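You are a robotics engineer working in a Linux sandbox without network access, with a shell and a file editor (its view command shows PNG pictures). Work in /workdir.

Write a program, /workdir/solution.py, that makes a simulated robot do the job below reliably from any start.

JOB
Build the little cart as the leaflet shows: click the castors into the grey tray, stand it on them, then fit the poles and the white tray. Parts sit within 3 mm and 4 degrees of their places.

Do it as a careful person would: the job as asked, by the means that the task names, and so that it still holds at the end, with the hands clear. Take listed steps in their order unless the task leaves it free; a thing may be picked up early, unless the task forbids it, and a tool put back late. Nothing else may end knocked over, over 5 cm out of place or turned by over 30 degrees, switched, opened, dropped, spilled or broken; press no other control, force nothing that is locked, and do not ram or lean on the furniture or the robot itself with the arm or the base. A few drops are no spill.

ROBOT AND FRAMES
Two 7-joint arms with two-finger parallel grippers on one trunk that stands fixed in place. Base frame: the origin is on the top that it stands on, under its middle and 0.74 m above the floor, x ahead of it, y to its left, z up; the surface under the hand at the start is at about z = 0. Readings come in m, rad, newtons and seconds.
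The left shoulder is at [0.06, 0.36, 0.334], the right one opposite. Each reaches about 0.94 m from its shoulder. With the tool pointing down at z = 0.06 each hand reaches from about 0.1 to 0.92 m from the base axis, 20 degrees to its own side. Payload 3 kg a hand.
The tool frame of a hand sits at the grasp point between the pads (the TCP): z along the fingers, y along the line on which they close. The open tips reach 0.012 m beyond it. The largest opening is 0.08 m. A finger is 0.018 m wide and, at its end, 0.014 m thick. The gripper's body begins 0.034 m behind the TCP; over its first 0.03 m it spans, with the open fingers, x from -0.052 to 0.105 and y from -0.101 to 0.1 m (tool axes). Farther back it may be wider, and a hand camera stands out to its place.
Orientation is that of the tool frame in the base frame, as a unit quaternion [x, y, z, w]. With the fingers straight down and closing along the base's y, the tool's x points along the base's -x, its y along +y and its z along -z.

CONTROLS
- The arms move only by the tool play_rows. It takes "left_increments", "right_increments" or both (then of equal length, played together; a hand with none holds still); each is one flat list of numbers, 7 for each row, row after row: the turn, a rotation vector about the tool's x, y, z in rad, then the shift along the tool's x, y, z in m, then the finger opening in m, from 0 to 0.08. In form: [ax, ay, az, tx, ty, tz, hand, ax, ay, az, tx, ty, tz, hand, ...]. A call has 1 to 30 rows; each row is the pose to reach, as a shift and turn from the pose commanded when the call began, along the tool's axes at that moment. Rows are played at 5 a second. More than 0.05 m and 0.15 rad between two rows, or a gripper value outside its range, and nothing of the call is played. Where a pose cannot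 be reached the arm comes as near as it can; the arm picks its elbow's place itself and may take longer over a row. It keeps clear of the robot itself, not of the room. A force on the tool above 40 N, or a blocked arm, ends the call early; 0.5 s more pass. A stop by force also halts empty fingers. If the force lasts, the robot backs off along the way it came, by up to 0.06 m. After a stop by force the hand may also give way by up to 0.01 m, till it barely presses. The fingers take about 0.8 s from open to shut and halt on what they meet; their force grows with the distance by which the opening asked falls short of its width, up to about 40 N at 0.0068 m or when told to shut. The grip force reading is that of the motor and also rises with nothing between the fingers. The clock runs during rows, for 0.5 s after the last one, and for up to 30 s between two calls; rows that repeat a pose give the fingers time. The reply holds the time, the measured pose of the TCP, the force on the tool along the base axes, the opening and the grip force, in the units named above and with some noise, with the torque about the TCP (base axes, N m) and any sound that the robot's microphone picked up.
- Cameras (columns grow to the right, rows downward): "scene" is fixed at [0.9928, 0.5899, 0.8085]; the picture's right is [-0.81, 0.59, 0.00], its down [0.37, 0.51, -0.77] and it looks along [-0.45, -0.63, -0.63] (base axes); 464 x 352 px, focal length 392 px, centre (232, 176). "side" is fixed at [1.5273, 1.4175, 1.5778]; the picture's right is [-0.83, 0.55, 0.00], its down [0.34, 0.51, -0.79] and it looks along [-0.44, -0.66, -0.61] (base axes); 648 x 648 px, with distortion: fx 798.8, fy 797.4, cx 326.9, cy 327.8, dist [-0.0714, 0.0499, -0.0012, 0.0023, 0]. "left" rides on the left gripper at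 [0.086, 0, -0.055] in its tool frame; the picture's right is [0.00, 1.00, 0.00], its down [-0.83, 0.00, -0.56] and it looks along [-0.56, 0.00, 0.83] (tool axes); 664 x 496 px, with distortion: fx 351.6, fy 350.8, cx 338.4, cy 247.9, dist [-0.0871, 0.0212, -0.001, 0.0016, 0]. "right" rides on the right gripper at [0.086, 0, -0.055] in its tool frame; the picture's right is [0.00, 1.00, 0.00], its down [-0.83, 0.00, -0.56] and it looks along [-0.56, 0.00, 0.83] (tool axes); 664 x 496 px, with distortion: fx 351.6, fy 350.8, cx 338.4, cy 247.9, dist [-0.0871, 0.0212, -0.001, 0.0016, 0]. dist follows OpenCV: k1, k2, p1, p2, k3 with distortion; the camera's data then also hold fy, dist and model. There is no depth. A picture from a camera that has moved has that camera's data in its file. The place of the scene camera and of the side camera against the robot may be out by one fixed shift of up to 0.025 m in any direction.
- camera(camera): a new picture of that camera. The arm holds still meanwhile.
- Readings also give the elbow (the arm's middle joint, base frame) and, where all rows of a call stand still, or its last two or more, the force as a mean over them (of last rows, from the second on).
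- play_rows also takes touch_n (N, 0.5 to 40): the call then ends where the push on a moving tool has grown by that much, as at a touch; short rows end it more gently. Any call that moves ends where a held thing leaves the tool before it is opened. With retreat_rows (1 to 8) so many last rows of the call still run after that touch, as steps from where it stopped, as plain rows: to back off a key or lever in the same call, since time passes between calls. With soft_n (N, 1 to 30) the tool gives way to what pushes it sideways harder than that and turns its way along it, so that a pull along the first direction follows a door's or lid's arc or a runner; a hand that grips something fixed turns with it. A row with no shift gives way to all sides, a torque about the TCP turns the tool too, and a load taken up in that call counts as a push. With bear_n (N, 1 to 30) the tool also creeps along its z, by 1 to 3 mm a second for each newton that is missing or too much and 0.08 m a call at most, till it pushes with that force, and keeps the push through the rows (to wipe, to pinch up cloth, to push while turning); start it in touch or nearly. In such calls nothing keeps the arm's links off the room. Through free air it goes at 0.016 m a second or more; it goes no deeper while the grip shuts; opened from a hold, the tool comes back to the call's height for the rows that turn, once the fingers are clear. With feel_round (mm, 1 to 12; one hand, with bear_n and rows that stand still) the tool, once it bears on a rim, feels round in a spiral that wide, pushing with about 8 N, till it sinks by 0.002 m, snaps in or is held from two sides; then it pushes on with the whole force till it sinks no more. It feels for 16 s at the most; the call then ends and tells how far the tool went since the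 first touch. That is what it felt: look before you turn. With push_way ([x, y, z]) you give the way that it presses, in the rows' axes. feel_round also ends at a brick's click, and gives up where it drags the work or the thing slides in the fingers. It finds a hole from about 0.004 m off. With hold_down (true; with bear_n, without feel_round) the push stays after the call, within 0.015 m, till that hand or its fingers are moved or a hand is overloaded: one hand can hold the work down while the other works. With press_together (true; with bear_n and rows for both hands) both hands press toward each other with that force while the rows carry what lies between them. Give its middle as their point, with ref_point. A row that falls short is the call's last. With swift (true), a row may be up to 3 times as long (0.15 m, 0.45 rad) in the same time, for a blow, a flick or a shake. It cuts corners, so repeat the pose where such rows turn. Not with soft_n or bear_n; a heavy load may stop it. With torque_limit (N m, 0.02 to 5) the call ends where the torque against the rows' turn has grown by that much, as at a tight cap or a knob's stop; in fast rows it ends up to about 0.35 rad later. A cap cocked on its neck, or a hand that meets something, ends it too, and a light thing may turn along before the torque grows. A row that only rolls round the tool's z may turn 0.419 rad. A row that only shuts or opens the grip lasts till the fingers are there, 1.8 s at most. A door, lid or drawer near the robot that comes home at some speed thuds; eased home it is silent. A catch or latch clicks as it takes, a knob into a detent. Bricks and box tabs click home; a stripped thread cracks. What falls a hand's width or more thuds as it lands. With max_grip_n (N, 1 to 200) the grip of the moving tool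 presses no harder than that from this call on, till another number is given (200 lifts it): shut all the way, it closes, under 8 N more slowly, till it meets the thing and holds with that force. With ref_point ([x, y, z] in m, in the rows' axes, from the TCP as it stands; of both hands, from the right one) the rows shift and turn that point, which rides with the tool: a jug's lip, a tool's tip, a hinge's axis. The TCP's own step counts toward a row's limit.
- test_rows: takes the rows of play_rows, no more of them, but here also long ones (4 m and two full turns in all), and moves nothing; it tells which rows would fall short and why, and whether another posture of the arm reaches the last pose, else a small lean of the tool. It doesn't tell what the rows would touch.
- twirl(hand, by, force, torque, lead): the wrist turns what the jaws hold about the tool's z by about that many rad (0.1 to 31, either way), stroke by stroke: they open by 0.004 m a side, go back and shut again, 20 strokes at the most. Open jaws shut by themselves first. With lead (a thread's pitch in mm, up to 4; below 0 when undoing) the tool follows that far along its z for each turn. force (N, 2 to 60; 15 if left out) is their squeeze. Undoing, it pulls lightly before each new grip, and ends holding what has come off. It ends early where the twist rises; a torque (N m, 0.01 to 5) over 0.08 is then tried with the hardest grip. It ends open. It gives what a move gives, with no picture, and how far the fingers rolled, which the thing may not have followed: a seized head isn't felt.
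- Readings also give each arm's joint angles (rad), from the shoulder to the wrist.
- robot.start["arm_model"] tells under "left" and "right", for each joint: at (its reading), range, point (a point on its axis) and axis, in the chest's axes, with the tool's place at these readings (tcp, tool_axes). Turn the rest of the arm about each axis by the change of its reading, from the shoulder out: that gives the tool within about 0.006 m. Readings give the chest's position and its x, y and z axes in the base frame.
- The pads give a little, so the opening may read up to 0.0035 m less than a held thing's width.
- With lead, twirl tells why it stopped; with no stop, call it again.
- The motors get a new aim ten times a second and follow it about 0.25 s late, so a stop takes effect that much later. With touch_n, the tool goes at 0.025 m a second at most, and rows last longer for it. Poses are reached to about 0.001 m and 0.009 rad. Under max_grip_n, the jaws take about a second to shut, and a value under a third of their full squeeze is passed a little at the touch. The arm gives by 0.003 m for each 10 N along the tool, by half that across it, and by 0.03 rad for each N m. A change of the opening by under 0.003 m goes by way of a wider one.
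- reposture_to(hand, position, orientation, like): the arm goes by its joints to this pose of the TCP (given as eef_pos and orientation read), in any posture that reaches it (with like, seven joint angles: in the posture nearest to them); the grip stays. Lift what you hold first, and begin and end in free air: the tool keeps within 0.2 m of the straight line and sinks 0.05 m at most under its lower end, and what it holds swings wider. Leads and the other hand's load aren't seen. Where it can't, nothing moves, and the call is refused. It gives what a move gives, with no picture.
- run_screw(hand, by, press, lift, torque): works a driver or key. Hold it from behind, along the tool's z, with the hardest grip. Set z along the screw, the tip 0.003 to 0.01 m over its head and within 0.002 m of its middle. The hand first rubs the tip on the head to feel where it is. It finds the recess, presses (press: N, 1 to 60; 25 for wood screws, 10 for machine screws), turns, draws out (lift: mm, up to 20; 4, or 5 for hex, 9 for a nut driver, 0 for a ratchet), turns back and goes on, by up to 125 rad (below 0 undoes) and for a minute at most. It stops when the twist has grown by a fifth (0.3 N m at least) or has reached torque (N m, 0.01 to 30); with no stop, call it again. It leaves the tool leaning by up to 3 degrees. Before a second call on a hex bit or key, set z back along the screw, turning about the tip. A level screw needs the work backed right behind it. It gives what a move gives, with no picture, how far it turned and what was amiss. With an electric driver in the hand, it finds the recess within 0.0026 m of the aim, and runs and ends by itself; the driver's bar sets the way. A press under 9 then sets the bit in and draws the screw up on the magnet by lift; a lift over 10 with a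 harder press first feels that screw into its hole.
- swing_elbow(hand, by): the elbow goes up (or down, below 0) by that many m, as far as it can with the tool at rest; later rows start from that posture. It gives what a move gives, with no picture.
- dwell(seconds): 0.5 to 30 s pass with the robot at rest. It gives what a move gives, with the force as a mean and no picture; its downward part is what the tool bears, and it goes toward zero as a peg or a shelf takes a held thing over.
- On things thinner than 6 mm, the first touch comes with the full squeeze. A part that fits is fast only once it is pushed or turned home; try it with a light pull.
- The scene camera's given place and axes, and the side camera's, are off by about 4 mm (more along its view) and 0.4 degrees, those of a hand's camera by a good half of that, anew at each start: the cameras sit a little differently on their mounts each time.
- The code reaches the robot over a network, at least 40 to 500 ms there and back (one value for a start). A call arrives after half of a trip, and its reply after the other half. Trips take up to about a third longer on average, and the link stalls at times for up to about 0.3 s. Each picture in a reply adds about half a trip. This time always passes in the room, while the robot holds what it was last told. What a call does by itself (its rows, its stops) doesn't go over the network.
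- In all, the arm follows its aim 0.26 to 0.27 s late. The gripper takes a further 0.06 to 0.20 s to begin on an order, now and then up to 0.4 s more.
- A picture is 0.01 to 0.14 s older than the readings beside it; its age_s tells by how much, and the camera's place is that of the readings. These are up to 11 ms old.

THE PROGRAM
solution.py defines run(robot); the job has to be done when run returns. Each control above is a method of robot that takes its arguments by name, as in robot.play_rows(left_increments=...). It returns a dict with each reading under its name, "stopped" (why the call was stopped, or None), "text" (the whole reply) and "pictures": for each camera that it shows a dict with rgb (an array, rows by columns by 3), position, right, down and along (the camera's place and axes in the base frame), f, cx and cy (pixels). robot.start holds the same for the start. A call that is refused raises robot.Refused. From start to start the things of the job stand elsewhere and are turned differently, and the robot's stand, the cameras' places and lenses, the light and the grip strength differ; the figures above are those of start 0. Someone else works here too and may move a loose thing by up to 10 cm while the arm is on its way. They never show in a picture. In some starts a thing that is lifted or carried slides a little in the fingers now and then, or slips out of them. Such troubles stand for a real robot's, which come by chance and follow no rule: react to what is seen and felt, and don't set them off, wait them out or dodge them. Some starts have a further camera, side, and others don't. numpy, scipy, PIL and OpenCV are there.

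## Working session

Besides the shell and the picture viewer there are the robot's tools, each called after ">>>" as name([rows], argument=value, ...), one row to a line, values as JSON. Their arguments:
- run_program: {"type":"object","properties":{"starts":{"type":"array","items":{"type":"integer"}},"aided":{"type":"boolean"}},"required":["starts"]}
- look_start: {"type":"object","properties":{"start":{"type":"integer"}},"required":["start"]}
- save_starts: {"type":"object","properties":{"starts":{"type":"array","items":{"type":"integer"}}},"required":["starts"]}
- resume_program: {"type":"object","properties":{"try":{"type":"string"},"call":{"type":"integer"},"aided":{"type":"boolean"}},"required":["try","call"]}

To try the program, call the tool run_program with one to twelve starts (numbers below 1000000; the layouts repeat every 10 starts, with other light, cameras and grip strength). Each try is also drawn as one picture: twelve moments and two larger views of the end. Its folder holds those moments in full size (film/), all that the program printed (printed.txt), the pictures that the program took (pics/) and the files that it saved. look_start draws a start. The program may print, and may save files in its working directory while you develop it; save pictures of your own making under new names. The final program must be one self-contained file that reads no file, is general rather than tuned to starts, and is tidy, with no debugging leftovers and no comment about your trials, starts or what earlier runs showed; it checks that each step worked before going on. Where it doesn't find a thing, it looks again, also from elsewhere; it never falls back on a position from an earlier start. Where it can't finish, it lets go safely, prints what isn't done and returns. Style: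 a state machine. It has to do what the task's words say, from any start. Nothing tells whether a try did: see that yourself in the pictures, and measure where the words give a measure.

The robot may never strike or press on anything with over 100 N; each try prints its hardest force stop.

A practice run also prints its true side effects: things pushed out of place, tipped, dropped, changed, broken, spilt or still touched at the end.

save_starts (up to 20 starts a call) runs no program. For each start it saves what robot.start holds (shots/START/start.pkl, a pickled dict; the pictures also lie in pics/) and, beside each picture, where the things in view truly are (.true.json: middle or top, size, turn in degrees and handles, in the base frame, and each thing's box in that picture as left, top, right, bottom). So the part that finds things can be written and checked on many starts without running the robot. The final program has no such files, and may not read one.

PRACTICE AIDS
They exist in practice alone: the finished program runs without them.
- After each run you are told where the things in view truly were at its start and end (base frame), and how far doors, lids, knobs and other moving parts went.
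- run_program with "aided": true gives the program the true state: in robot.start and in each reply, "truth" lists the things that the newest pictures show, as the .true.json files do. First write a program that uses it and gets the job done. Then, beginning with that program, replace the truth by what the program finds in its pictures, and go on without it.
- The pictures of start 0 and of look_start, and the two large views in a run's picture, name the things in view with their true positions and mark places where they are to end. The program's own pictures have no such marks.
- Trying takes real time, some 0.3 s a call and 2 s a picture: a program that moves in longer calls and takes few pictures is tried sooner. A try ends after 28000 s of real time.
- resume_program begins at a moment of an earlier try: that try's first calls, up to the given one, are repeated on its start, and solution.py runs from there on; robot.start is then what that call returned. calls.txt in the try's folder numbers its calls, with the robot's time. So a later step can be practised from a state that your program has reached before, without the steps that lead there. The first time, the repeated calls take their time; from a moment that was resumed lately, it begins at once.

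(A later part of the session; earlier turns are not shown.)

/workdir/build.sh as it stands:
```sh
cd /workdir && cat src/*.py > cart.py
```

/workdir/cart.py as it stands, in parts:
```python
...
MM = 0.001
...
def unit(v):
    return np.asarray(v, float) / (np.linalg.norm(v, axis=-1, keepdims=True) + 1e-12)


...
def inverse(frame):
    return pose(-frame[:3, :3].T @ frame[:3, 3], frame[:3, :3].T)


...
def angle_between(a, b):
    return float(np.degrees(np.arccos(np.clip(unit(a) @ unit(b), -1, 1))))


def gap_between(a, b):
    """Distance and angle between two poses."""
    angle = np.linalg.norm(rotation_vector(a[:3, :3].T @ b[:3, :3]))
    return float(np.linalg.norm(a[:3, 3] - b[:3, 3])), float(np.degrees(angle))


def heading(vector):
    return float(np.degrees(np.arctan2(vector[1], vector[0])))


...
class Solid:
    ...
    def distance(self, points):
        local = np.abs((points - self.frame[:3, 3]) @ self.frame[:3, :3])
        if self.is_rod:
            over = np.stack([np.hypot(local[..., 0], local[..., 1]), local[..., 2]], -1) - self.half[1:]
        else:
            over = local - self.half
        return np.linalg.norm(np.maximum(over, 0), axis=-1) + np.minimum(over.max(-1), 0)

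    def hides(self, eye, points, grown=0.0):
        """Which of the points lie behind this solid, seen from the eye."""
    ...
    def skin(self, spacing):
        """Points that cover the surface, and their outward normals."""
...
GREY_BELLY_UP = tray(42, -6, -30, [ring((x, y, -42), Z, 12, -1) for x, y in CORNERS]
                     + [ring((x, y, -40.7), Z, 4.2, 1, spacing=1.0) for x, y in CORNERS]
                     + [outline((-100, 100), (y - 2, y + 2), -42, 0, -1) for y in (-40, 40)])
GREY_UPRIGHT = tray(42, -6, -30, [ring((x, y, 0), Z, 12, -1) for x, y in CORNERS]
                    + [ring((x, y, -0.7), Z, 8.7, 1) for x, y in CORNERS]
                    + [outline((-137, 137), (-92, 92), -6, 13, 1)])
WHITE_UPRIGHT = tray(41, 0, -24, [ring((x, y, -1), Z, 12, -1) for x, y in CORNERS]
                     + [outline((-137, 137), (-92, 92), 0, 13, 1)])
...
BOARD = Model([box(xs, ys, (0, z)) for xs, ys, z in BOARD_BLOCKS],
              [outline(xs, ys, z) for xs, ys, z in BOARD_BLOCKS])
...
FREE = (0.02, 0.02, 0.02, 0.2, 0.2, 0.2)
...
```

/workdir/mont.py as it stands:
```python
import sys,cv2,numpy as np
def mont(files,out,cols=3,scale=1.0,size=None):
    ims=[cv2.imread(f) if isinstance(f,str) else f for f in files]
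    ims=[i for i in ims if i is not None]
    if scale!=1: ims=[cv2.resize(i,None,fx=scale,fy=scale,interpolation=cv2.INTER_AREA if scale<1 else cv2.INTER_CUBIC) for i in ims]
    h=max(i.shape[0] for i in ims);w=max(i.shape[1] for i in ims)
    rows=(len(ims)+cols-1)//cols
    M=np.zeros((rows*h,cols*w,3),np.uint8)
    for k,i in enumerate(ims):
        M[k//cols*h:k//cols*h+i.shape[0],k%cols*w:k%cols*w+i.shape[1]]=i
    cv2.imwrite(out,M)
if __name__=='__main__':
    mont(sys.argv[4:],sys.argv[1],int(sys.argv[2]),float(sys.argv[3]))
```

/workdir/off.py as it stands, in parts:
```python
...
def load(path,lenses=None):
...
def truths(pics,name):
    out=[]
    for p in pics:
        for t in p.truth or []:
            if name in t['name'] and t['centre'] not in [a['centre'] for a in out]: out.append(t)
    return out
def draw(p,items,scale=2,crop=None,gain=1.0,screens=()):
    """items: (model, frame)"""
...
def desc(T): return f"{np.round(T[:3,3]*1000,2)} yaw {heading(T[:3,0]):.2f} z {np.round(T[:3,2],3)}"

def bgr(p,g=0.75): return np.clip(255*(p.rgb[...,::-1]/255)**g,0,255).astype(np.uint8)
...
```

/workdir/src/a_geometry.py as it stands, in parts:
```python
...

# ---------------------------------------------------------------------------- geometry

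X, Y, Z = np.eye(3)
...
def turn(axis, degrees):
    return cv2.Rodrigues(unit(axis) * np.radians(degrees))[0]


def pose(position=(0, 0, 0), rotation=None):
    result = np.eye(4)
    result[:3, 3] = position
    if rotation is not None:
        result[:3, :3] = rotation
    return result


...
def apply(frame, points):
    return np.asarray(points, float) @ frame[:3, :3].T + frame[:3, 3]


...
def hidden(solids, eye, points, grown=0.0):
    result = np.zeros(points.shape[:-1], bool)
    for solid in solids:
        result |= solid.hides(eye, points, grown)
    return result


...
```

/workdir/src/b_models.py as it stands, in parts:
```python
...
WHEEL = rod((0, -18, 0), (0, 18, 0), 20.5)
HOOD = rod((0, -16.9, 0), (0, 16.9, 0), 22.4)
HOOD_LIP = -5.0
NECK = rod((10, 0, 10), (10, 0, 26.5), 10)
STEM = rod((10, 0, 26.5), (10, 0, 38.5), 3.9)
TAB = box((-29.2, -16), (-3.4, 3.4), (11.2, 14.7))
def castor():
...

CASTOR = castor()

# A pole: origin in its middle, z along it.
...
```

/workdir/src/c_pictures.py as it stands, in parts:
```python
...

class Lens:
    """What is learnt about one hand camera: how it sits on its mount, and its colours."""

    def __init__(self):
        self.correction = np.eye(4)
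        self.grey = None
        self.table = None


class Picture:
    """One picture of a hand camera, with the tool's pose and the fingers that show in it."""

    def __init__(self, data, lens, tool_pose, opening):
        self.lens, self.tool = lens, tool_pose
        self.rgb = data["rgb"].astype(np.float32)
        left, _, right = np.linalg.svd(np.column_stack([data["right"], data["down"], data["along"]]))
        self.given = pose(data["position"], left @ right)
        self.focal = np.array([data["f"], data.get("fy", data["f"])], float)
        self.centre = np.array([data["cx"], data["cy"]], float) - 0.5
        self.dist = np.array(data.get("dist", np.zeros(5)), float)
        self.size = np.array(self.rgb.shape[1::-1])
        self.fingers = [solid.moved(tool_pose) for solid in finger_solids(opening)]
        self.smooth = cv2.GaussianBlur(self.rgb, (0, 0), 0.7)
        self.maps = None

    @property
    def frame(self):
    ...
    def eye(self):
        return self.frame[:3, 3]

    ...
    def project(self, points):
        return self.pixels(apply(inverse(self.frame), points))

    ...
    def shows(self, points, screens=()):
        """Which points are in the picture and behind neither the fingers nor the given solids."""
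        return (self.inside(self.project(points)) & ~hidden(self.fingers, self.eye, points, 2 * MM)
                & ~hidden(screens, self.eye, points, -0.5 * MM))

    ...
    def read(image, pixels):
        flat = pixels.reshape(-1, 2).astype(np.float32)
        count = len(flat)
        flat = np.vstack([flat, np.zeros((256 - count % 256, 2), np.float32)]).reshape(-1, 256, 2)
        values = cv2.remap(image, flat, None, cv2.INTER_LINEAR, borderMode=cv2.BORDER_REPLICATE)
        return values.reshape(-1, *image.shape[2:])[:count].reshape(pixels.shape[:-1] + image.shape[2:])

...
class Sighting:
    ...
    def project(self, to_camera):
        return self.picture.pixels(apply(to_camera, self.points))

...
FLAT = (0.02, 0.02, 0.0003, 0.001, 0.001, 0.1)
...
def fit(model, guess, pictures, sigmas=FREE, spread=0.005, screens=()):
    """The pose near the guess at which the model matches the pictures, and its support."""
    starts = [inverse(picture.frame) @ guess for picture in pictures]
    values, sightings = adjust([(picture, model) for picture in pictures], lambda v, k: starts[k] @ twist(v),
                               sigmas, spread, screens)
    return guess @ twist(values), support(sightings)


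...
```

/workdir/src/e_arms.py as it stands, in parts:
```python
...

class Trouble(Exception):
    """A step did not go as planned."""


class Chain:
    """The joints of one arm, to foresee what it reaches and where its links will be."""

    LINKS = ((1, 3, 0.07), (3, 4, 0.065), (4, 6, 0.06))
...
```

View /workdir/v/a.png

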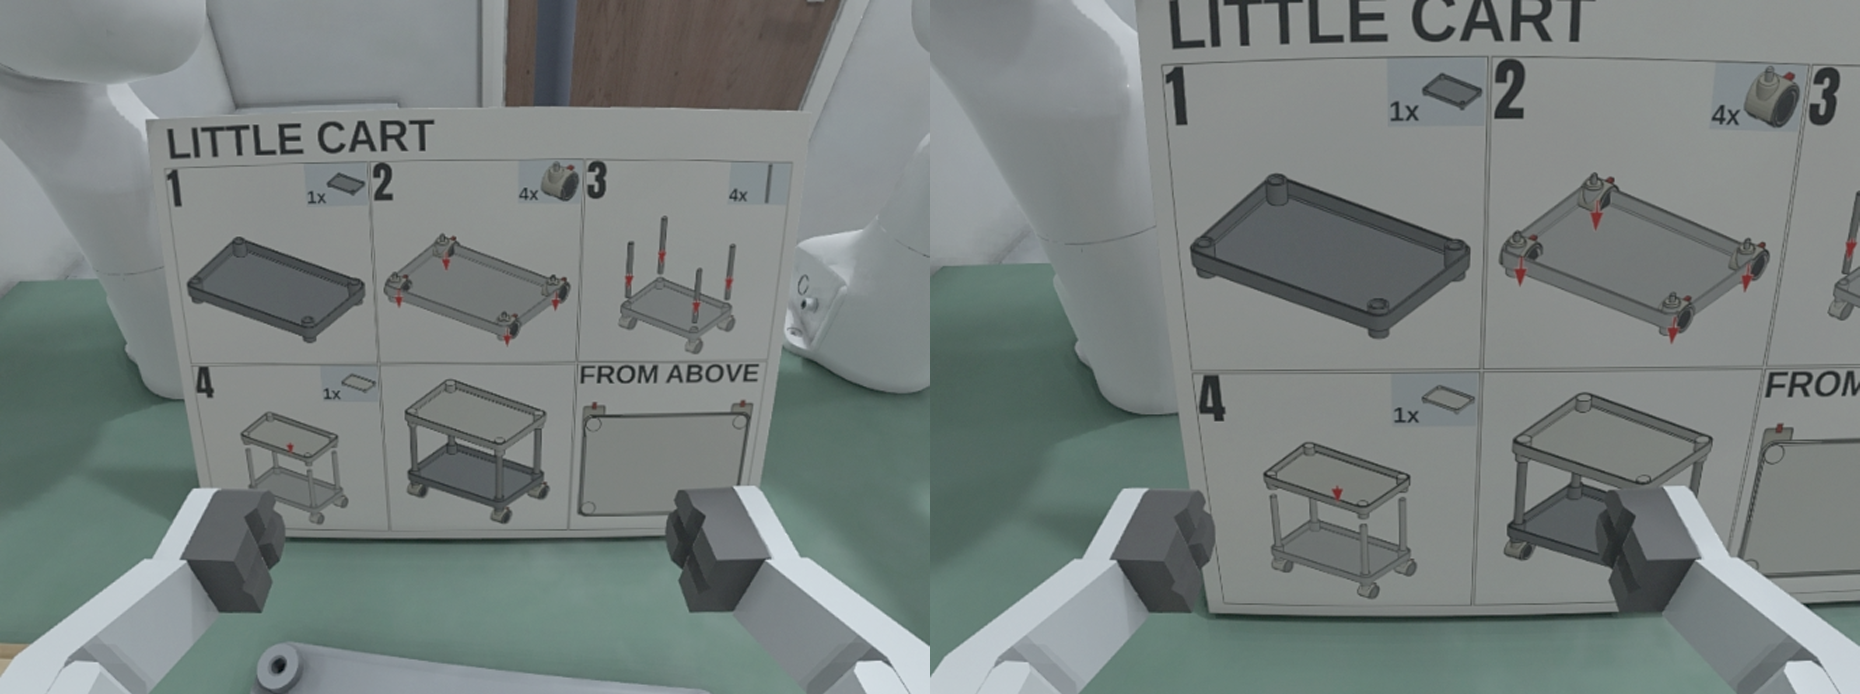

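```bash
cd /workdir; python - <<'E'
import re
s=open('src/c_pictures.py').read()
s=s.replace('''        self.correction = np.eye(4)
        self.grey = None
        self.table = None
''','''        self.correction = np.eye(4)
        self.white = None
        self.table = None

    def learn_colours(self, pictures):
        """Take white from the open fingers, and the table's tint from the commonest one below."""
        shanks = [(0.0105, 0.0565 * side, -0.02) for side in (-1, 1)]
        self.white = np.median([p.read(p.colours, p.project(apply(p.tool, shanks))) for p in pictures], (0, 1))
        spots = np.array(list(itertools.product(np.arange(0.3, 0.7, 0.01), np.arange(-0.6, 0.5, 0.01), [0.0])))
        tints = np.vstack([p.read(p.tint, p.project(spots[p.shows(spots)])) for p in pictures])
        tints = tints[(np.linalg.norm(tints, axis=1) > 0.12) & (tints @ WOOD < 0.5 * WOOD @ WOOD)]
        if len(tints) < 100:
            raise Trouble("the table top does not show")
        self.table = np.median(tints, 0)
''')
s=s.replace('''class Lens:''','''# Tints are log(red / green) and log(blue / green), counted from white.
WOOD = np.array([0.21, -0.30])
RED = np.array([0.60, -0.10])


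class Lens:''')
s=s.replace('''        self.maps = None

''','''        logs = np.log(self.smooth + 6)
        self.colours = np.dstack([logs[..., ::2] - logs[..., 1:2], logs.mean(-1)])

    @property
    def tint(self):
        return self.colours[..., :2] - self.lens.white[:2]

    def share_of(self, tint):
        """How far each pixel is on the way from white to this tint, from 0 to 1."""
        return np.clip(self.tint @ (tint / (tint @ tint)), 0, 1).astype(np.float32)

''')
open('src/c_pictures.py','w').write(s)
s=open('src/e_arms.py').read()
s=s.replace('''class Trouble(Exception):
    """A step did not go as planned."""


''','')
open('src/e_arms.py','w').write(s)
s=open('src/a_geometry.py').read()
s=s.replace('''# ---------------------------------------------------------------------------- geometry
''','''
class Trouble(Exception):
    """A step did not go as planned."""


# ---------------------------------------------------------------------------- geometry
''')
open('src/a_geometry.py','w').write(s)
E
cat > src/d_search.py <<'E'
# --------------------------------------------------------------------------- searching

CELL = 0.004
CELLS = np.dstack(np.meshgrid(np.arange(0.1, 0.9, CELL), np.arange(-0.85, 0.75, CELL), indexing="ij"))


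def from_above(pictures, height, measure, screens=()):
    """For each picture, the measure at the cells of a level plane; masked where they are hidden."""
    points = np.dstack([CELLS, np.full(CELLS.shape[:2], height)])
    return np.ma.array([p.read(measure(p), p.project(points)) for p in pictures],
                       mask=[~p.shows(points, screens) for p in pictures])


def tablelike(picture):
    return picture.share_of(picture.lens.table)


def woodlike(picture):
    return picture.share_of(WOOD)


def plasticlike(picture):
    return 1 - np.maximum(tablelike(picture), woodlike(picture))


def rectangles(image, half, count):
    """The poses of the best few rectangles that are bright within and dark all round."""
    reach = int((np.hypot(*half) + 0.03) / CELL)
    spots = np.dstack(np.mgrid[-reach:reach + 1, -reach:reach + 1]) * CELL
    yaws, scores = np.arange(0, 180, 4), []
    for yaw in yaws:
        beyond = (np.abs(spots @ turn(Z, yaw)[:2, :2]) - half).max(-1)
        within, around = (beyond < 0) * (1 + 2.0 * (beyond > -0.02)), (beyond > 0) & (beyond < 0.02)
        scores.append(cv2.filter2D(image, -1, within / within.sum() - around / around.sum()))
    best, found = np.max(scores, 0), []
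    for _ in range(count):
        cell = np.unravel_index(best.argmax(), best.shape)
        found.append(pose([*CELLS[cell], 0], turn(Z, yaws[np.argmax(scores, 0)[cell]])))
        best[np.linalg.norm(CELLS - CELLS[cell], axis=-1) < 0.12] = -1
    return found


def search(model, pictures, measure, height, half, stances):
    """Find a thing with a rectangular outline at this height that stands in one of the stances."""
    image = from_above(pictures, height, measure).mean(0).filled(0.3).astype(np.float32)
    fits = [fit(model, spot @ stance, pictures, FLAT, 0.01) for spot in rectangles(image, half, 3) for stance in stances]
    return max(fits, key=lambda found: found[1])


E
cat > t1.py <<'E'
from off import *
for s in range(10):
    pics,l=load(f'008_start{s}')
    S=[p for p in pics if p.tag=='survey']
    for h in l: l[h].learn_colours([p for p in S if p.hand==h])
    print(s,[ (l[h].white.round(2),l[h].table.round(2)) for h in l])
    t=time.time()
    for name,m,meas,h,half,st in (('grey',GREY_BELLY_UP,plasticlike,0.03,(0.14,0.095),[pose(rotation=turn(X,180))]),('white',WHITE_UPRIGHT,plasticlike,0.041,(0.14,0.095),[pose(0.041*Z)]),('grey',GREY_UPRIGHT,plasticlike,0.083,(0.14,0.095),[pose(0.089*Z)]),('white',WHITE_UPRIGHT,plasticlike,0.266,(0.14,0.095),[pose(0.266*Z)]),('board',BOARD,woodlike,0.009,(0.155,0.095),[pose(),pose(rotation=turn(Z,180))])):
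        T,sup=search(m,S,meas,h,half,st); tr=truths(pics,name)[0]
        print('   ',name,h,desc(T),round(sup,2),tr['centre'],tr['yaw'])
    print(time.time()-t)
E
python t1.py
```

```text
0 [(array([-0.09,  0.04,  4.74], dtype=float32), array([-0.23, -0.14], dtype=float32)), (array([-0.11,  0.1 ,  4.65], dtype=float32), array([-0.23, -0.14], dtype=float32))]
    grey 0.03 [456.97 -72.48   0.13] yaw 83.92 z [ 0.  0. -1.] 0.63 [0.459, -0.073, 0.021] 84.0
    white 0.041 [485.89 261.85  41.15] yaw 114.61 z [0. 0. 1.] 0.71 [0.488, 0.26, 0.021] 114.0
    grey 0.083 [491.86 252.29  88.98] yaw 114.66 z [-0.  0.  1.] 0.37 [0.459, -0.073, 0.021] 84.0
    white 0.266 [510.21 488.77 266.  ] yaw -0.48 z [-0. -0.  1.] 0.37 [0.488, 0.26, 0.021] 114.0
    board 0.009 [ 508.05 -401.36    0.11] yaw -0.13 z [ 0. -0.  1.] 0.75 [0.51, -0.403, 0.02] 90.0
15.875287055969238
1 [(array([-0.07,  0.06,  4.77], dtype=float32), array([-0.24, -0.14], dtype=float32)), (array([-0.09,  0.09,  4.71], dtype=float32), array([-0.23, -0.14], dtype=float32))]
    grey 0.03 [498.51 -93.01  -0.17] yaw 89.93 z [ 0. -0. -1.] 0.73 [0.5, -0.093, 0.021] 90.0
    white 0.041 [496.36 300.96  40.99] yaw 135.54 z [-0.  0.  1.] 0.63 [0.497, 0.303, 0.021] 136.0
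    grey 0.083 [499.67 285.51  89.  ] yaw 134.77 z [-0.  0.  1.] 0.36 [0.5, -0.093, 0.021] 90.0
    white 0.266 [ 702.59 -270.4   266.02] yaw 90.69 z [-0.  0.  1.] 0.29 [0.497, 0.303, 0.021] 136.0
    board 0.009 [ 508.22 -403.94    0.18] yaw -0.06 z [-0. -0.  1.] 0.75 [0.51, -0.403, 0.02] 90.0
15.293596982955933
2 [(array([-0.06,  0.04,  4.93], dtype=float32), array([-0.23, -0.13], dtype=float32)), (array([-0.05,  0.03,  4.49], dtype=float32), array([-0.23, -0.14], dtype=float32))]
    grey 0.03 [482.86 -59.08   0.13] yaw 84.59 z [ 0.  0. -1.] 0.58 [0.483, -0.058, 0.021] 84.0
    white 0.041 [566.92 245.83  41.09] yaw 4.19 z [-0. -0.  1.] 0.66 [0.567, 0.244, 0.021] 4.0
    grey 0.083 [487.66 -66.08  88.97] yaw 89.37 z [-0. -0.  1.] 0.22 [0.483, -0.058, 0.021] 84.0
    white 0.266 [457.38 -90.83 266.  ] yaw 88.24 z [-0. -0.  1.] 0.26 [0.567, 0.244, 0.021] 4.0
    board 0.009 [ 509.94 -399.8    -0.21] yaw -0.06 z [ 0. -0.  1.] 0.7 [0.51, -0.403, 0.02] 90.0
14.830788850784302
3 [(array([ 0.02, -0.08,  4.83], dtype=float32), array([-0.23, -0.14], dtype=float32)), (array([-0.01, -0.03,  4.82], dtype=float32), array([-0.22, -0.14], dtype=float32))]
    grey 0.03 [489.69 -87.03  -0.09] yaw 90.39 z [ 0. -0. -1.] 0.57 [0.489, -0.087, 0.021] 90.0
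    white 0.041 [530.5  265.65  41.04] yaw 123.93 z [ 0. -0.  1.] 0.67 [0.531, 0.264, 0.021] 124.0
    grey 0.083 [532.84 253.27  89.  ] yaw 124.48 z [0. 0. 1.] 0.34 [0.489, -0.087, 0.021] 90.0
    white 0.266 [513.64 487.43 266.  ] yaw -0.86 z [-0. -0.  1.] 0.38 [0.531, 0.264, 0.021] 124.0
    board 0.009 [ 512.12 -404.27    0.11] yaw -0.05 z [-0.  0.  1.] 0.67 [0.51, -0.403, 0.02] 90.0
14.742198467254639
4 [(array([-0.09,  0.09,  5.03], dtype=float32), array([-0.23, -0.13], dtype=float32)), (array([-0.08,  0.08,  4.78], dtype=float32), array([-0.23, -0.13], dtype=float32))]
    grey 0.03 [471.06 -76.24   0.08] yaw 90.59 z [-0. -0. -1.] 0.62 [0.468, -0.078, 0.021] 91.0
    white 0.041 [511.49 324.71  40.96] yaw 25.41 z [0. 0. 1.] 0.61 [0.512, 0.326, 0.021] 25.0
    grey 0.083 [504.85 307.69  88.98] yaw 25.35 z [ 0. -0.  1.] 0.31 [0.468, -0.078, 0.021] 91.0
    white 0.266 [450.62 -95.5  266.  ] yaw 90.52 z [0. 0. 1.] 0.3 [0.512, 0.326, 0.021] 25.0
    board 0.009 [ 512.27 -402.31    0.2 ] yaw -0.02 z [0. 0. 1.] 0.84 [0.51, -0.403, 0.02] 90.0
14.877792119979858
5 [(array([-0.09,  0.1 ,  4.77], dtype=float32), array([-0.24, -0.14], dtype=float32)), (array([-0.1 ,  0.08,  4.76], dtype=float32), array([-0.23, -0.13], dtype=float32))]
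    grey 0.03 [462.43 -79.59   0.01] yaw 90.09 z [ 0.  0. -1.] 0.51 [0.459, -0.08, 0.021] 90.0
    white 0.041 [572.7  297.73  40.78] yaw 66.58 z [0. 0. 1.] 0.78 [0.569, 0.298, 0.021] -114.0
    grey 0.083 [571.96 281.46  89.  ] yaw 66.56 z [0. 0. 1.] 0.4 [0.459, -0.08, 0.021] 90.0
    white 0.266 [446.76 -96.13 266.  ] yaw 89.89 z [-0.  0.  1.] 0.31 [0.569, 0.298, 0.021] -114.0
    board 0.009 [ 511.35 -401.74   -0.01] yaw 0.00 z [-0. -0.  1.] 0.73 [0.51, -0.403, 0.02] 90.0
15.986345767974854
6 [(array([ 0.01, -0.03,  4.85], dtype=float32), array([-0.23, -0.14], dtype=float32)), (array([-0.1 ,  0.05,  4.2 ], dtype=float32), array([-0.22, -0.14], dtype=float32))]
    grey 0.03 [502.31 -91.34  -0.05] yaw 90.08 z [ 0.  0. -1.] 0.59 [0.5, -0.093, 0.021] 90.0
    white 0.041 [447.44 239.44  41.  ] yaw 9.12 z [-0.  0.  1.] 0.58 [0.446, 0.237, 0.021] 9.0
    grey 0.083 [493.96 -95.92  88.99] yaw 89.65 z [-0.  0.  1.] 0.26 [0.5, -0.093, 0.021] 90.0
    white 0.266 [704.68  20.86 266.  ] yaw 90.17 z [ 0. -0.  1.] 0.29 [0.446, 0.237, 0.021] 9.0
    board 0.009 [ 508.87 -404.82   -0.05] yaw 0.07 z [-0.  0.  1.] 0.72 [0.51, -0.403, 0.02] 90.0
16.357147455215454
7 [(array([ 0.05, -0.06,  4.53], dtype=float32), array([-0.23, -0.14], dtype=float32)), (array([-0.06,  0.01,  4.87], dtype=float32), array([-0.23, -0.14], dtype=float32))]
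    grey 0.03 [ 468.79 -126.89   -0.05] yaw 87.86 z [ 0. -0. -1.] 0.6 [0.471, -0.125, 0.021] 88.0
    white 0.041 [463.79 212.47  41.1 ] yaw 3.88 z [ 0. -0.  1.] 0.61 [0.464, 0.212, 0.021] -176.0
    grey 0.083 [ 485.68 -126.99   89.  ] yaw 87.99 z [ 0. -0.  1.] 0.24 [0.471, -0.125, 0.021] 88.0
    white 0.266 [510.62 469.43 266.  ] yaw -2.12 z [ 0. -0.  1.] 0.39 [0.464, 0.212, 0.021] -176.0
    board 0.009 [ 506.24 -456.37    0.11] yaw -0.31 z [ 0. -0.  1.] 0.71 [0.51, -0.453, 0.02] 90.0
14.333888053894043
8 [(array([-0.04,  0.03,  5.  ], dtype=float32), array([-0.23, -0.14], dtype=float32)), (array([-0.12,  0.04,  4.92], dtype=float32), array([-0.23, -0.13], dtype=float32))]
    grey 0.03 [468.74 -71.47  -0.14] yaw 87.58 z [ 0. -0. -1.] 0.57 [0.469, -0.074, 0.021] 88.0
    white 0.041 [573.65 277.8   40.83] yaw 98.84 z [0. 0. 1.] 0.61 [0.573, 0.276, 0.021] -81.0
    grey 0.083 [569.13 264.7   88.99] yaw 93.69 z [-0. -0.  1.] 0.33 [0.469, -0.074, 0.021] 88.0
    white 0.266 [589.23 368.68 266.  ] yaw 98.10 z [-0. -0.  1.] 0.3 [0.573, 0.276, 0.021] -81.0
    board 0.009 [ 510.02 -398.75   -0.1 ] yaw -0.12 z [-0. -0.  1.] 0.61 [0.51, -0.403, 0.02] 90.0
14.359119176864624
9 [(array([-0.05,  0.03,  4.95], dtype=float32), array([-0.24, -0.14], dtype=float32)), (array([-0.09,  0.04,  4.63], dtype=float32), array([-0.23, -0.13], dtype=float32))]
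    grey 0.03 [476.34 -78.83  -0.11] yaw 86.96 z [-0. -0. -1.] 0.51 [0.474, -0.077, 0.021] 87.0
    white 0.041 [516.28 246.83  40.8 ] yaw 79.68 z [-0. -0.  1.] 0.54 [0.513, 0.248, 0.021] -100.0
    grey 0.083 [510.45 237.94  89.  ] yaw 80.79 z [0. 0. 1.] 0.32 [0.474, -0.077, 0.021] 87.0
    white 0.266 [469.34  51.54 265.98] yaw 84.87 z [-0. -0.  1.] 0.25 [0.513, 0.248, 0.021] -100.0
    board 0.009 [ 508.87 -407.75   -0.09] yaw -0.15 z [0. 0. 1.] 0.57 [0.51, -0.403, 0.02] 90.0
15.149329900741577
```

```bash
cd /workdir; cat > t1.py <<'E'
from off import *
cal=pickle.load(open('v/cal.pkl','rb'))
ims=[]
for s in range(10):
    pics,l=load(f'008_start{s}',cal[s][0])
    S=[p for p in pics if p.tag=='survey']
    for h in l: l[h].learn_colours([p for p in S if p.hand==h])
    loose=[t for t in truths(pics,'castor') if t['centre'][2]<0.03]
    for p in pics:
        if p.tag!='castor': continue
        c=min(loose,key=lambda t:np.linalg.norm(p.project(np.array(t['centre']))-p.centre))
        q=p.project(np.array(c['centre'])); d=np.linalg.norm(p.eye-c['centre']); print(s,c['centre'],c['yaw'],c['tilt'],round(d,3),np.round(unit(p.eye-c['centre']),2))
        w=int(0.1*351/d)
        ims.append(cv2.resize(cv2.getRectSubPix(bgr(p),(w,w),tuple(map(float,q))),(230,230),interpolation=cv2.INTER_CUBIC))
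mont(ims,'v/a.png',8)
E
python t1.py
```

```text
0 [0.566, -0.53, 0.021] -118.0 93 0.305 [-0.09  0.    1.  ]
0 [0.566, -0.53, 0.021] -118.0 93 0.319 [0.1  0.31 0.94]
1 [0.709, -0.186, 0.021] -6.0 101 0.299 [-0.09 -0.    1.  ]
1 [0.709, -0.186, 0.021] -6.0 101 0.299 [-0.05  0.08  1.  ]
1 [0.319, -0.521, 0.021] 83.0 93 0.317 [-0.24 -0.24  0.94]
1 [0.319, -0.521, 0.021] 83.0 93 0.3 [-0.04  0.08  1.  ]
3 [0.328, -0.358, 0.016] -99.0 45 0.306 [-0.1 -0.   1. ]
3 [0.328, -0.358, 0.016] -99.0 45 0.322 [0.1  0.31 0.95]
3 [0.547, -0.617, 0.021] -146.0 93 0.309 [-0.1   0.19  0.98]
3 [0.547, -0.617, 0.021] -146.0 93 0.342 [0.09 0.46 0.88]
5 [0.694, -0.425, 0.021] 179.0 93 0.304 [-0.1  -0.01  1.  ]
5 [0.694, -0.425, 0.021] 179.0 93 0.316 [0.07 0.29 0.95]
5 [0.445, -0.504, 0.022] -2.0 29 0.304 [-0.12 -0.03  0.99]
5 [0.694, -0.425, 0.021] 179.0 93 0.378 [-0.6   0.04  0.8 ]
6 [0.365, -0.616, 0.021] 133.0 93 0.308 [-0.1   0.19  0.98]
6 [0.365, -0.616, 0.021] 133.0 93 0.34 [0.09 0.46 0.89]
7 [0.571, -0.332, 0.021] 82.0 101 0.302 [-0.1   0.01  1.  ]
7 [0.571, -0.332, 0.021] 82.0 101 0.319 [0.1  0.32 0.94]
7 [0.449, -0.553, 0.022] -5.0 28 0.301 [-0.1   0.01  1.  ]
7 [0.571, -0.332, 0.021] 82.0 101 0.336 [-0.27 -0.35  0.9 ]
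8 [0.559, -0.554, 0.021] -120.0 93 0.309 [-0.1 -0.   1. ]
8 [0.559, -0.554, 0.021] -120.0 93 0.325 [0.1  0.3  0.95]
9 [0.366, -0.599, 0.021] 131.0 101 0.309 [-0.09  0.13  0.99]
9 [0.366, -0.599, 0.021] 131.0 101 0.337 [0.09 0.42 0.9 ]
```

View /workdir/v/a.png

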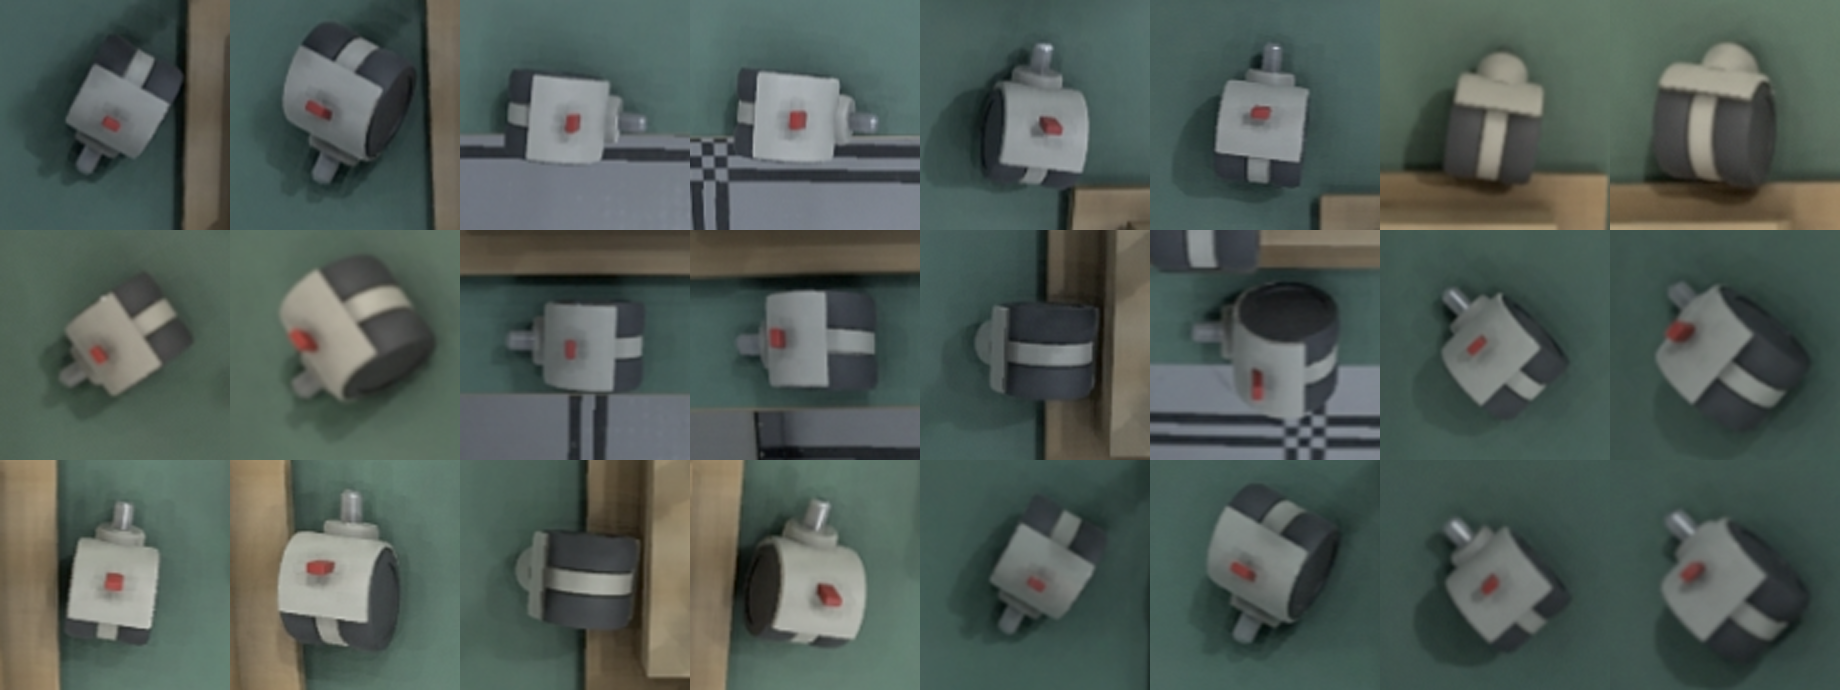

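```bash
cd /workdir; python - <<'E'
s=open('src/b_models.py').read()
s=s.replace('''CASTOR = castor()
''','''def castor_paint():
    """Points on a castor's surface, their normals and their paints: dark 0, light 1, red 2."""
    rows = []
    for solid, paint, spacing in ((WHEEL, 0, 4.5), (HOOD, 1, 4.5), (NECK, 1, 4.5), (STEM, 1, 3.5), (TAB, 2, 2.5)):
        points, normals = solid.skin(spacing * MM)
        on_tread, open_side = np.abs(normals[:, 1]) < 0.9, points[:, 2] < HOOD_LIP * MM
        paints = np.where((solid is WHEEL) & (np.abs(points[:, 1]) < 4 * MM), 1, paint)
        kept = (~on_tread | open_side if solid is WHEEL else on_tread & ~open_side if solid is HOOD
                else HOOD.distance(points) > 0)
        rows.append(np.column_stack([points, normals, paints])[kept])
    return np.vstack(rows)


CASTOR = castor()
CASTOR_PAINT = castor_paint()
''')
open('src/b_models.py','w').write(s)
s=open('src/d_search.py').read()
s+='''def paints_in(picture, around):
    """How well each pixel matches the dark, the light and the red of a castor, from -1 to 1."""
    red = np.clip((picture.tint[..., 0] - 0.3) / 0.15, 0, 1)
    plastic = np.clip(2 * plasticlike(picture) - 0.5, 0, 1) * (1 - red)
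    level = picture.colours[..., 2]
    near = picture.project(around + 0.002 * np.array(list(itertools.product(range(-14, 15), range(-14, 15), [0]))))
    levels = picture.read(level, near)[picture.read(plastic, near) > 0.5]
    bright = np.percentile(levels, 90) if len(levels) else level.max()
    light = np.clip((level - bright + 0.75) / 0.35, 0, 1)
    return (2 * np.dstack([plastic * (1 - light), plastic * light, red]) - 1).astype(np.float32)


def castor_likeness(rotations, centres, views, paint=CASTOR_PAINT):
    """How well castors at these poses match the colours of the pictures; 1 at best."""
    total = 0
    for picture, paints in views:
        eyes = np.einsum("fij,fi->fj", rotations, picture.eye - centres)[:, None]
        facing = np.maximum(unit(eyes)[:, 0] @ paint[:, 3:6].T, 0)
        sticks_out = HOOD.distance(paint[:, :3]) > MM
        facing[:, sticks_out] *= ~HOOD.hides(eyes, paint[sticks_out, :3])
        pixels = picture.project(paint[:, :3] @ rotations.transpose(0, 2, 1) + centres[:, None])
        matches = picture.read(paints, pixels)[:, np.arange(len(paint)), paint[:, 6].astype(int)]
        total = total + (matches * facing).sum(1) / facing.sum(1)
    return total / len(views)


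def locate_castor(near, pictures, screens=()):
    """The pose of a castor that lies anyhow near a point, and how sure that is."""
    views = [(picture, paints_in(picture, near)) for picture in pictures]
    random = np.random.default_rng(0)
    rotations = Rotation.random(1200, random_state=0).as_matrix()
    centres = near + random.normal(size=(1200, 3)) * (0.006, 0.006, 0.002)
    scores = castor_likeness(rotations, centres, views)
    for count, size in zip(np.geomspace(700, 12, 45).astype(int), np.geomspace(1, 0.25, 45)):
        kept = np.argsort(-scores)[:count]
        rotations, centres, scores = rotations[kept], centres[kept], scores[kept]
        turned = rotations @ Rotation.from_rotvec(random.normal(size=(count, 3)) * 0.2 * size).as_matrix()
        moved = centres + random.normal(size=(count, 3)) * 0.004 * size
        tried = castor_likeness(turned, moved, views)
        better = tried > scores
        rotations[better], centres[better], scores[better] = turned[better], moved[better], tried[better]
    found = []
    for k in np.argsort(-scores)[:6]:
        frame, edges = fit(CASTOR, pose(centres[k], rotations[k]), pictures, FREE, 0.002, screens)
        found.append((frame, edges, castor_likeness(frame[None, :3, :3], frame[None, :3, 3], views)[0]))
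    return sorted(found, key=lambda result: -result[1] - result[2])


'''
open('src/d_search.py','w').write(s)
E
cat > t1.py <<'E'
from off import *
cal=pickle.load(open('v/cal.pkl','rb'))
ims=[]; rng=np.random.default_rng(1); print(len(CASTOR_PAINT))
for s in range(10):
    pics,l=load(f'008_start{s}',cal[s][0])
    S=[p for p in pics if p.tag=='survey']
    for h in l: l[h].learn_colours([p for p in S if p.hand==h])
    loose=[t for t in truths(pics,'castor') if t['centre'][2]<0.03]
    C=[p for p in pics if p.tag=='castor']
    for k in range(0,len(C),2):
        p=C[k]
        c=min(loose,key=lambda t:np.linalg.norm(p.project(np.array(t['centre']))-p.centre))
        near=np.array(c['centre'])+rng.normal(size=3)*0.005; near[2]=0.021
        t=time.time(); F=locate_castor(near,C[k:k+2]); T=F[0][0]
        print(s,c['centre'],c['yaw'],c['tilt'],'|',np.round(apply(T,[0,0,0.009]),4),round(heading(T[:3,1]),1),round(angle_between(T[:3,2],Z),1),round(angle_between(T[:3,1],Z),1),[(round(e,2),round(float(r),2),round(gap_between(T,f)[1])) for f,e,r in F],round(time.time()-t,1))
        for p in C[k:k+2]:
            ims.append(cv2.resize(draw(p,[(CASTOR,T)],3,50),(230,230)))
mont(ims,'v/a.png',8)
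E
python t1.py
```

```text
570
0 [0.566, -0.53, 0.021] -118.0 93 | [ 0.5651 -0.5305  0.022 ] 62.1 85.3 90.8 [(0.87, 0.37, 0), (0.74, 0.32, 180), (0.74, 0.32, 180), (0.74, 0.32, 180), (0.56, 0.34, 9), (0.63, 0.25, 177)] 5.8
1 [0.709, -0.186, 0.021] -6.0 101 | [ 0.7128 -0.1875  0.0232] -9.6 81.3 81.7 [(0.52, 0.63, 0), (0.57, 0.52, 6), (0.21, 0.62, 57), (0.21, 0.6, 127), (0.21, 0.59, 132), (0.19, 0.61, 49)] 4.7
1 [0.319, -0.521, 0.021] 83.0 93 | [ 0.3195 -0.5207  0.021 ] 83.3 86.5 89.9 [(0.71, 0.54, 0), (0.71, 0.54, 0), (0.71, 0.54, 0), (0.71, 0.54, 0), (0.61, 0.52, 4), (0.53, 0.51, 4)] 4.0
3 [0.328, -0.358, 0.016] -99.0 45 | [ 0.3278 -0.3578  0.0166] 81.1 134.7 90.8 [(0.79, 0.56, 0), (0.79, 0.56, 0), (0.79, 0.56, 0), (0.79, 0.56, 0), (0.79, 0.56, 0), (0.77, 0.57, 1)] 4.9
3 [0.547, -0.617, 0.021] -146.0 93 | [ 0.5467 -0.6169  0.0219] 33.6 85.9 90.8 [(0.85, 0.36, 0), (0.85, 0.36, 0), (0.84, 0.36, 0), (0.84, 0.36, 0), (0.61, 0.36, 7), (0.61, 0.35, 8)] 3.9
5 [0.694, -0.425, 0.021] 179.0 93 | [ 0.6934 -0.4256  0.0207] 178.7 86.8 90.5 [(0.68, 0.37, 0), (0.56, 0.32, 13), (0.34, 0.34, 177), (0.37, 0.27, 62), (0.33, 0.29, 58), (0.33, 0.27, 57)] 3.9
5 [0.445, -0.504, 0.022] -2.0 29 | [ 0.4464 -0.5011  0.0044] -21.4 146.7 96.8 [(0.38, 0.36, 0), (0.38, 0.35, 4), (0.36, 0.35, 5), (0.37, 0.32, 10), (0.4, 0.27, 18), (0.35, 0.31, 13)] 5.1
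6 [0.365, -0.616, 0.021] 133.0 93 | [ 0.3642 -0.6169  0.023 ] -46.9 85.4 89.3 [(0.8, 0.49, 0), (0.8, 0.49, 0), (0.8, 0.49, 0), (0.79, 0.5, 0), (0.79, 0.5, 0), (0.63, 0.42, 178)] 4.2
7 [0.571, -0.332, 0.021] 82.0 101 | [ 0.5703 -0.3322  0.023 ] 82.5 78.1 91.1 [(0.77, 0.57, 0), (0.57, 0.51, 12), (0.47, 0.56, 8), (0.45, 0.54, 11), (0.48, 0.48, 11), (0.4, 0.38, 17)] 5.2
7 [0.449, -0.553, 0.022] -5.0 28 | [ 0.4491 -0.5461  0.0256] -5.0 154.6 90.6 [(0.62, 0.13, 0), (0.57, 0.1, 46), (0.44, 0.1, 17), (0.4, 0.13, 4), (0.44, 0.08, 9), (0.4, 0.11, 6)] 4.7
8 [0.559, -0.554, 0.021] -120.0 93 | [ 0.5584 -0.5528  0.0224] 60.5 85.5 90.9 [(0.88, 0.37, 0), (0.76, 0.31, 180), (0.53, 0.2, 176), (0.53, 0.17, 165), (0.49, 0.15, 165), (0.49, 0.11, 172)] 4.5
9 [0.366, -0.599, 0.021] 131.0 101 | [ 0.3664 -0.5982  0.0246] 131.2 78.0 90.7 [(0.64, 0.52, 0), (0.64, 0.52, 0), (0.65, 0.51, 0), (0.64, 0.5, 1), (0.58, 0.52, 8), (0.56, 0.52, 9)] 5.0
```

View /workdir/v/a.png

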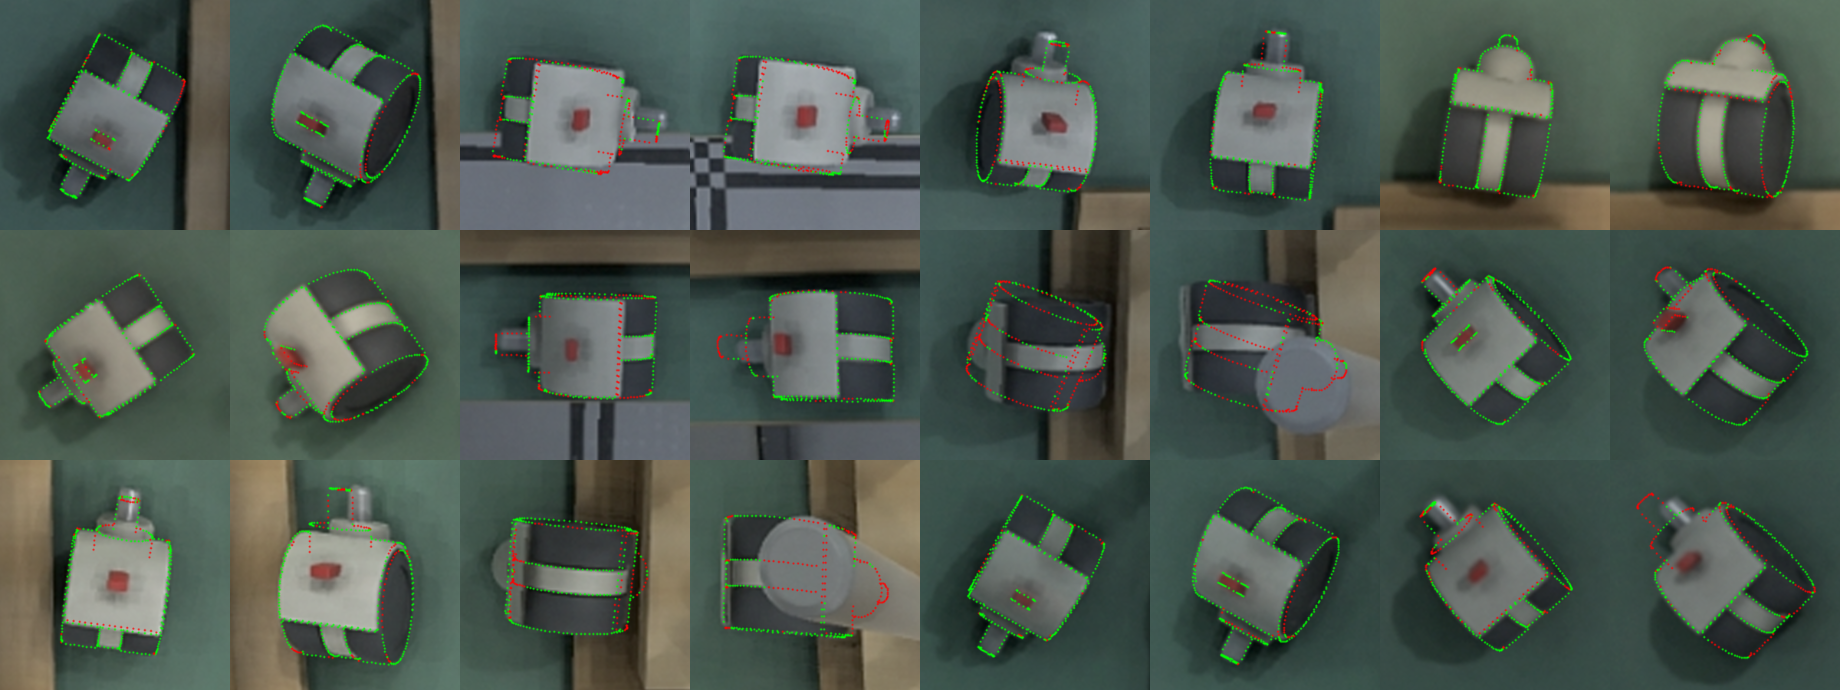

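```bash
cd /workdir; cat > t2.py <<'E'
from off import *
cal=pickle.load(open('v/cal.pkl','rb'))
ims=[]; rng=np.random.default_rng(1); print(len(CASTOR_PAINT))
for s in range(10):
    pics,l=load(f'008_start{s}',cal[s][0])
    S=[p for p in pics if p.tag=='survey']
    for h in l: l[h].learn_colours([p for p in S if p.hand==h])
    loose=[t for t in truths(pics,'castor') if t['centre'][2]<0.03]
    C=[p for p in pics if p.tag=='castor']
    for p in C:
        c=min(loose,key=lambda t:np.linalg.norm(p.project(np.array(t['centre']))-p.centre))
        q=p.project(np.array(c['centre'])); d=np.linalg.norm(p.eye-c['centre'])
        w=int(0.1*351/d); im=((paints_in(p,np.array(c['centre']))+1)*127).astype(np.uint8)
        ims.append(cv2.resize(cv2.getRectSubPix(im,(w,w),tuple(map(float,q))),(200,200),interpolation=cv2.INTER_CUBIC))
mont(ims,'v/a.png',8)
E
python t2.py
```

```text
570
```

View /workdir/v/a.png

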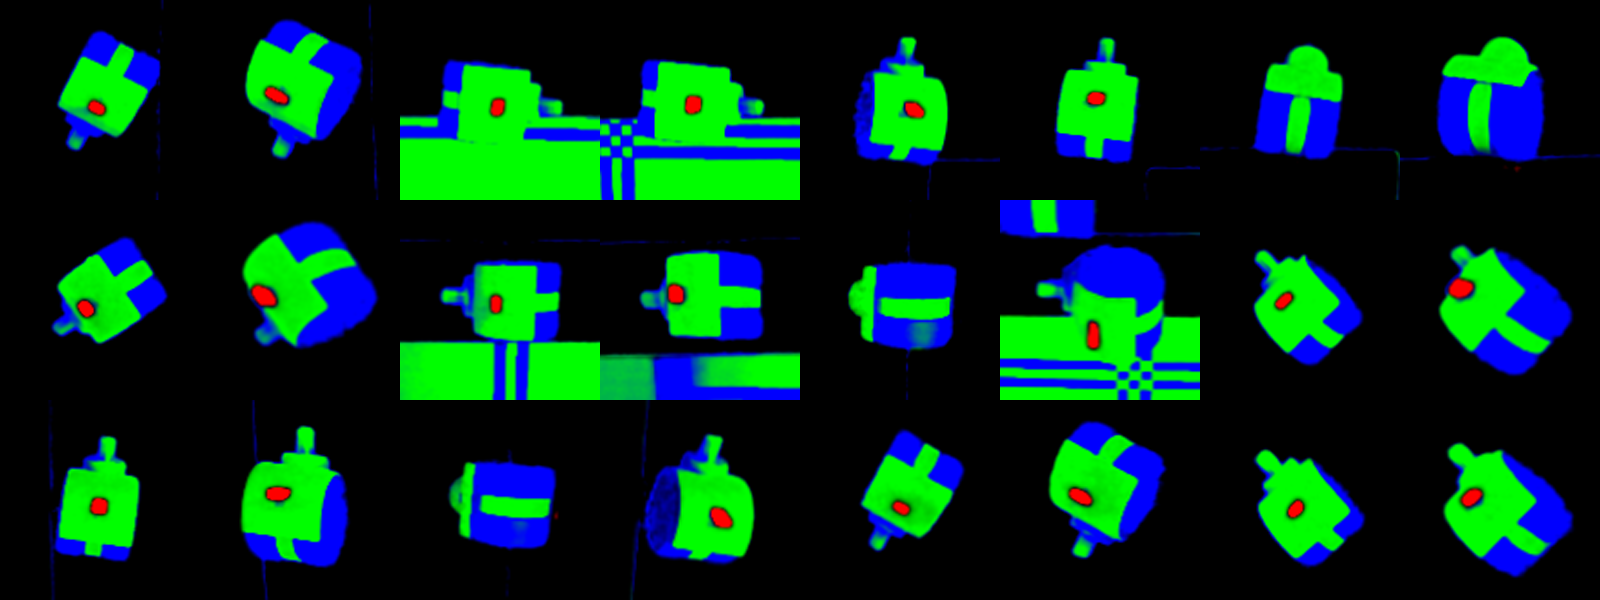

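```bash
cd /workdir; cat > t2.py <<'E'
from off import *
cal=pickle.load(open('v/cal.pkl','rb'))
s=0
pics,l=load(f'008_start{s}',cal[s][0])
S=[p for p in pics if p.tag=='survey']
for h in l: l[h].learn_colours([p for p in S if p.hand==h])
C=[p for p in pics if p.tag=='castor']; near=np.array([0.566,-0.53,0.021])
T=locate_castor(near,C)[0][0]; ims=[]
P=CASTOR_PAINT; print([(P[:,6]==k).sum() for k in range(3)])
for p in C:
    im=cv2.resize(((paints_in(p,near)+1)*60).astype(np.uint8),None,fx=8,fy=8)
    eye=apply(inverse(T),p.eye); f=np.maximum(P[:,3:6]@unit(eye),0); so=HOOD.distance(P[:,:3])>MM; f[so]*=~HOOD.hides(eye,P[so,:3])
    px=p.project(apply(T,P[:,:3])); m=p.read(paints_in(p,near),px)[np.arange(len(P)),P[:,6].astype(int)]
    print([(k,round(f[P[:,6]==k].sum(),1),round((f*m)[P[:,6]==k].sum(),1)) for k in range(3)])
    for q,w,k in zip(px,f,P[:,6]):
        if w>0.02: cv2.circle(im,tuple(((q+.5)*8).astype(int)),int(1+4*w),[(255,0,0),(0,255,0),(0,0,255)][int(k)],-1)
    c=p.project(T[:3,3])*8; ims.append(cv2.getRectSubPix(im,(700,700),tuple(map(float,c))))
mont(ims,'v/a.png',2)
E
python t2.py
```

```text
[np.int64(220), np.int64(262), np.int64(88)]
[(0, np.float64(26.4), np.float64(11.6)), (1, np.float64(75.5), np.float64(21.8)), (2, np.float64(13.5), np.float64(5.3))]
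[(0, np.float64(40.5), np.float64(27.5)), (1, np.float64(73.8), np.float64(21.9)), (2, np.float64(17.6), np.float64(5.5))]
```

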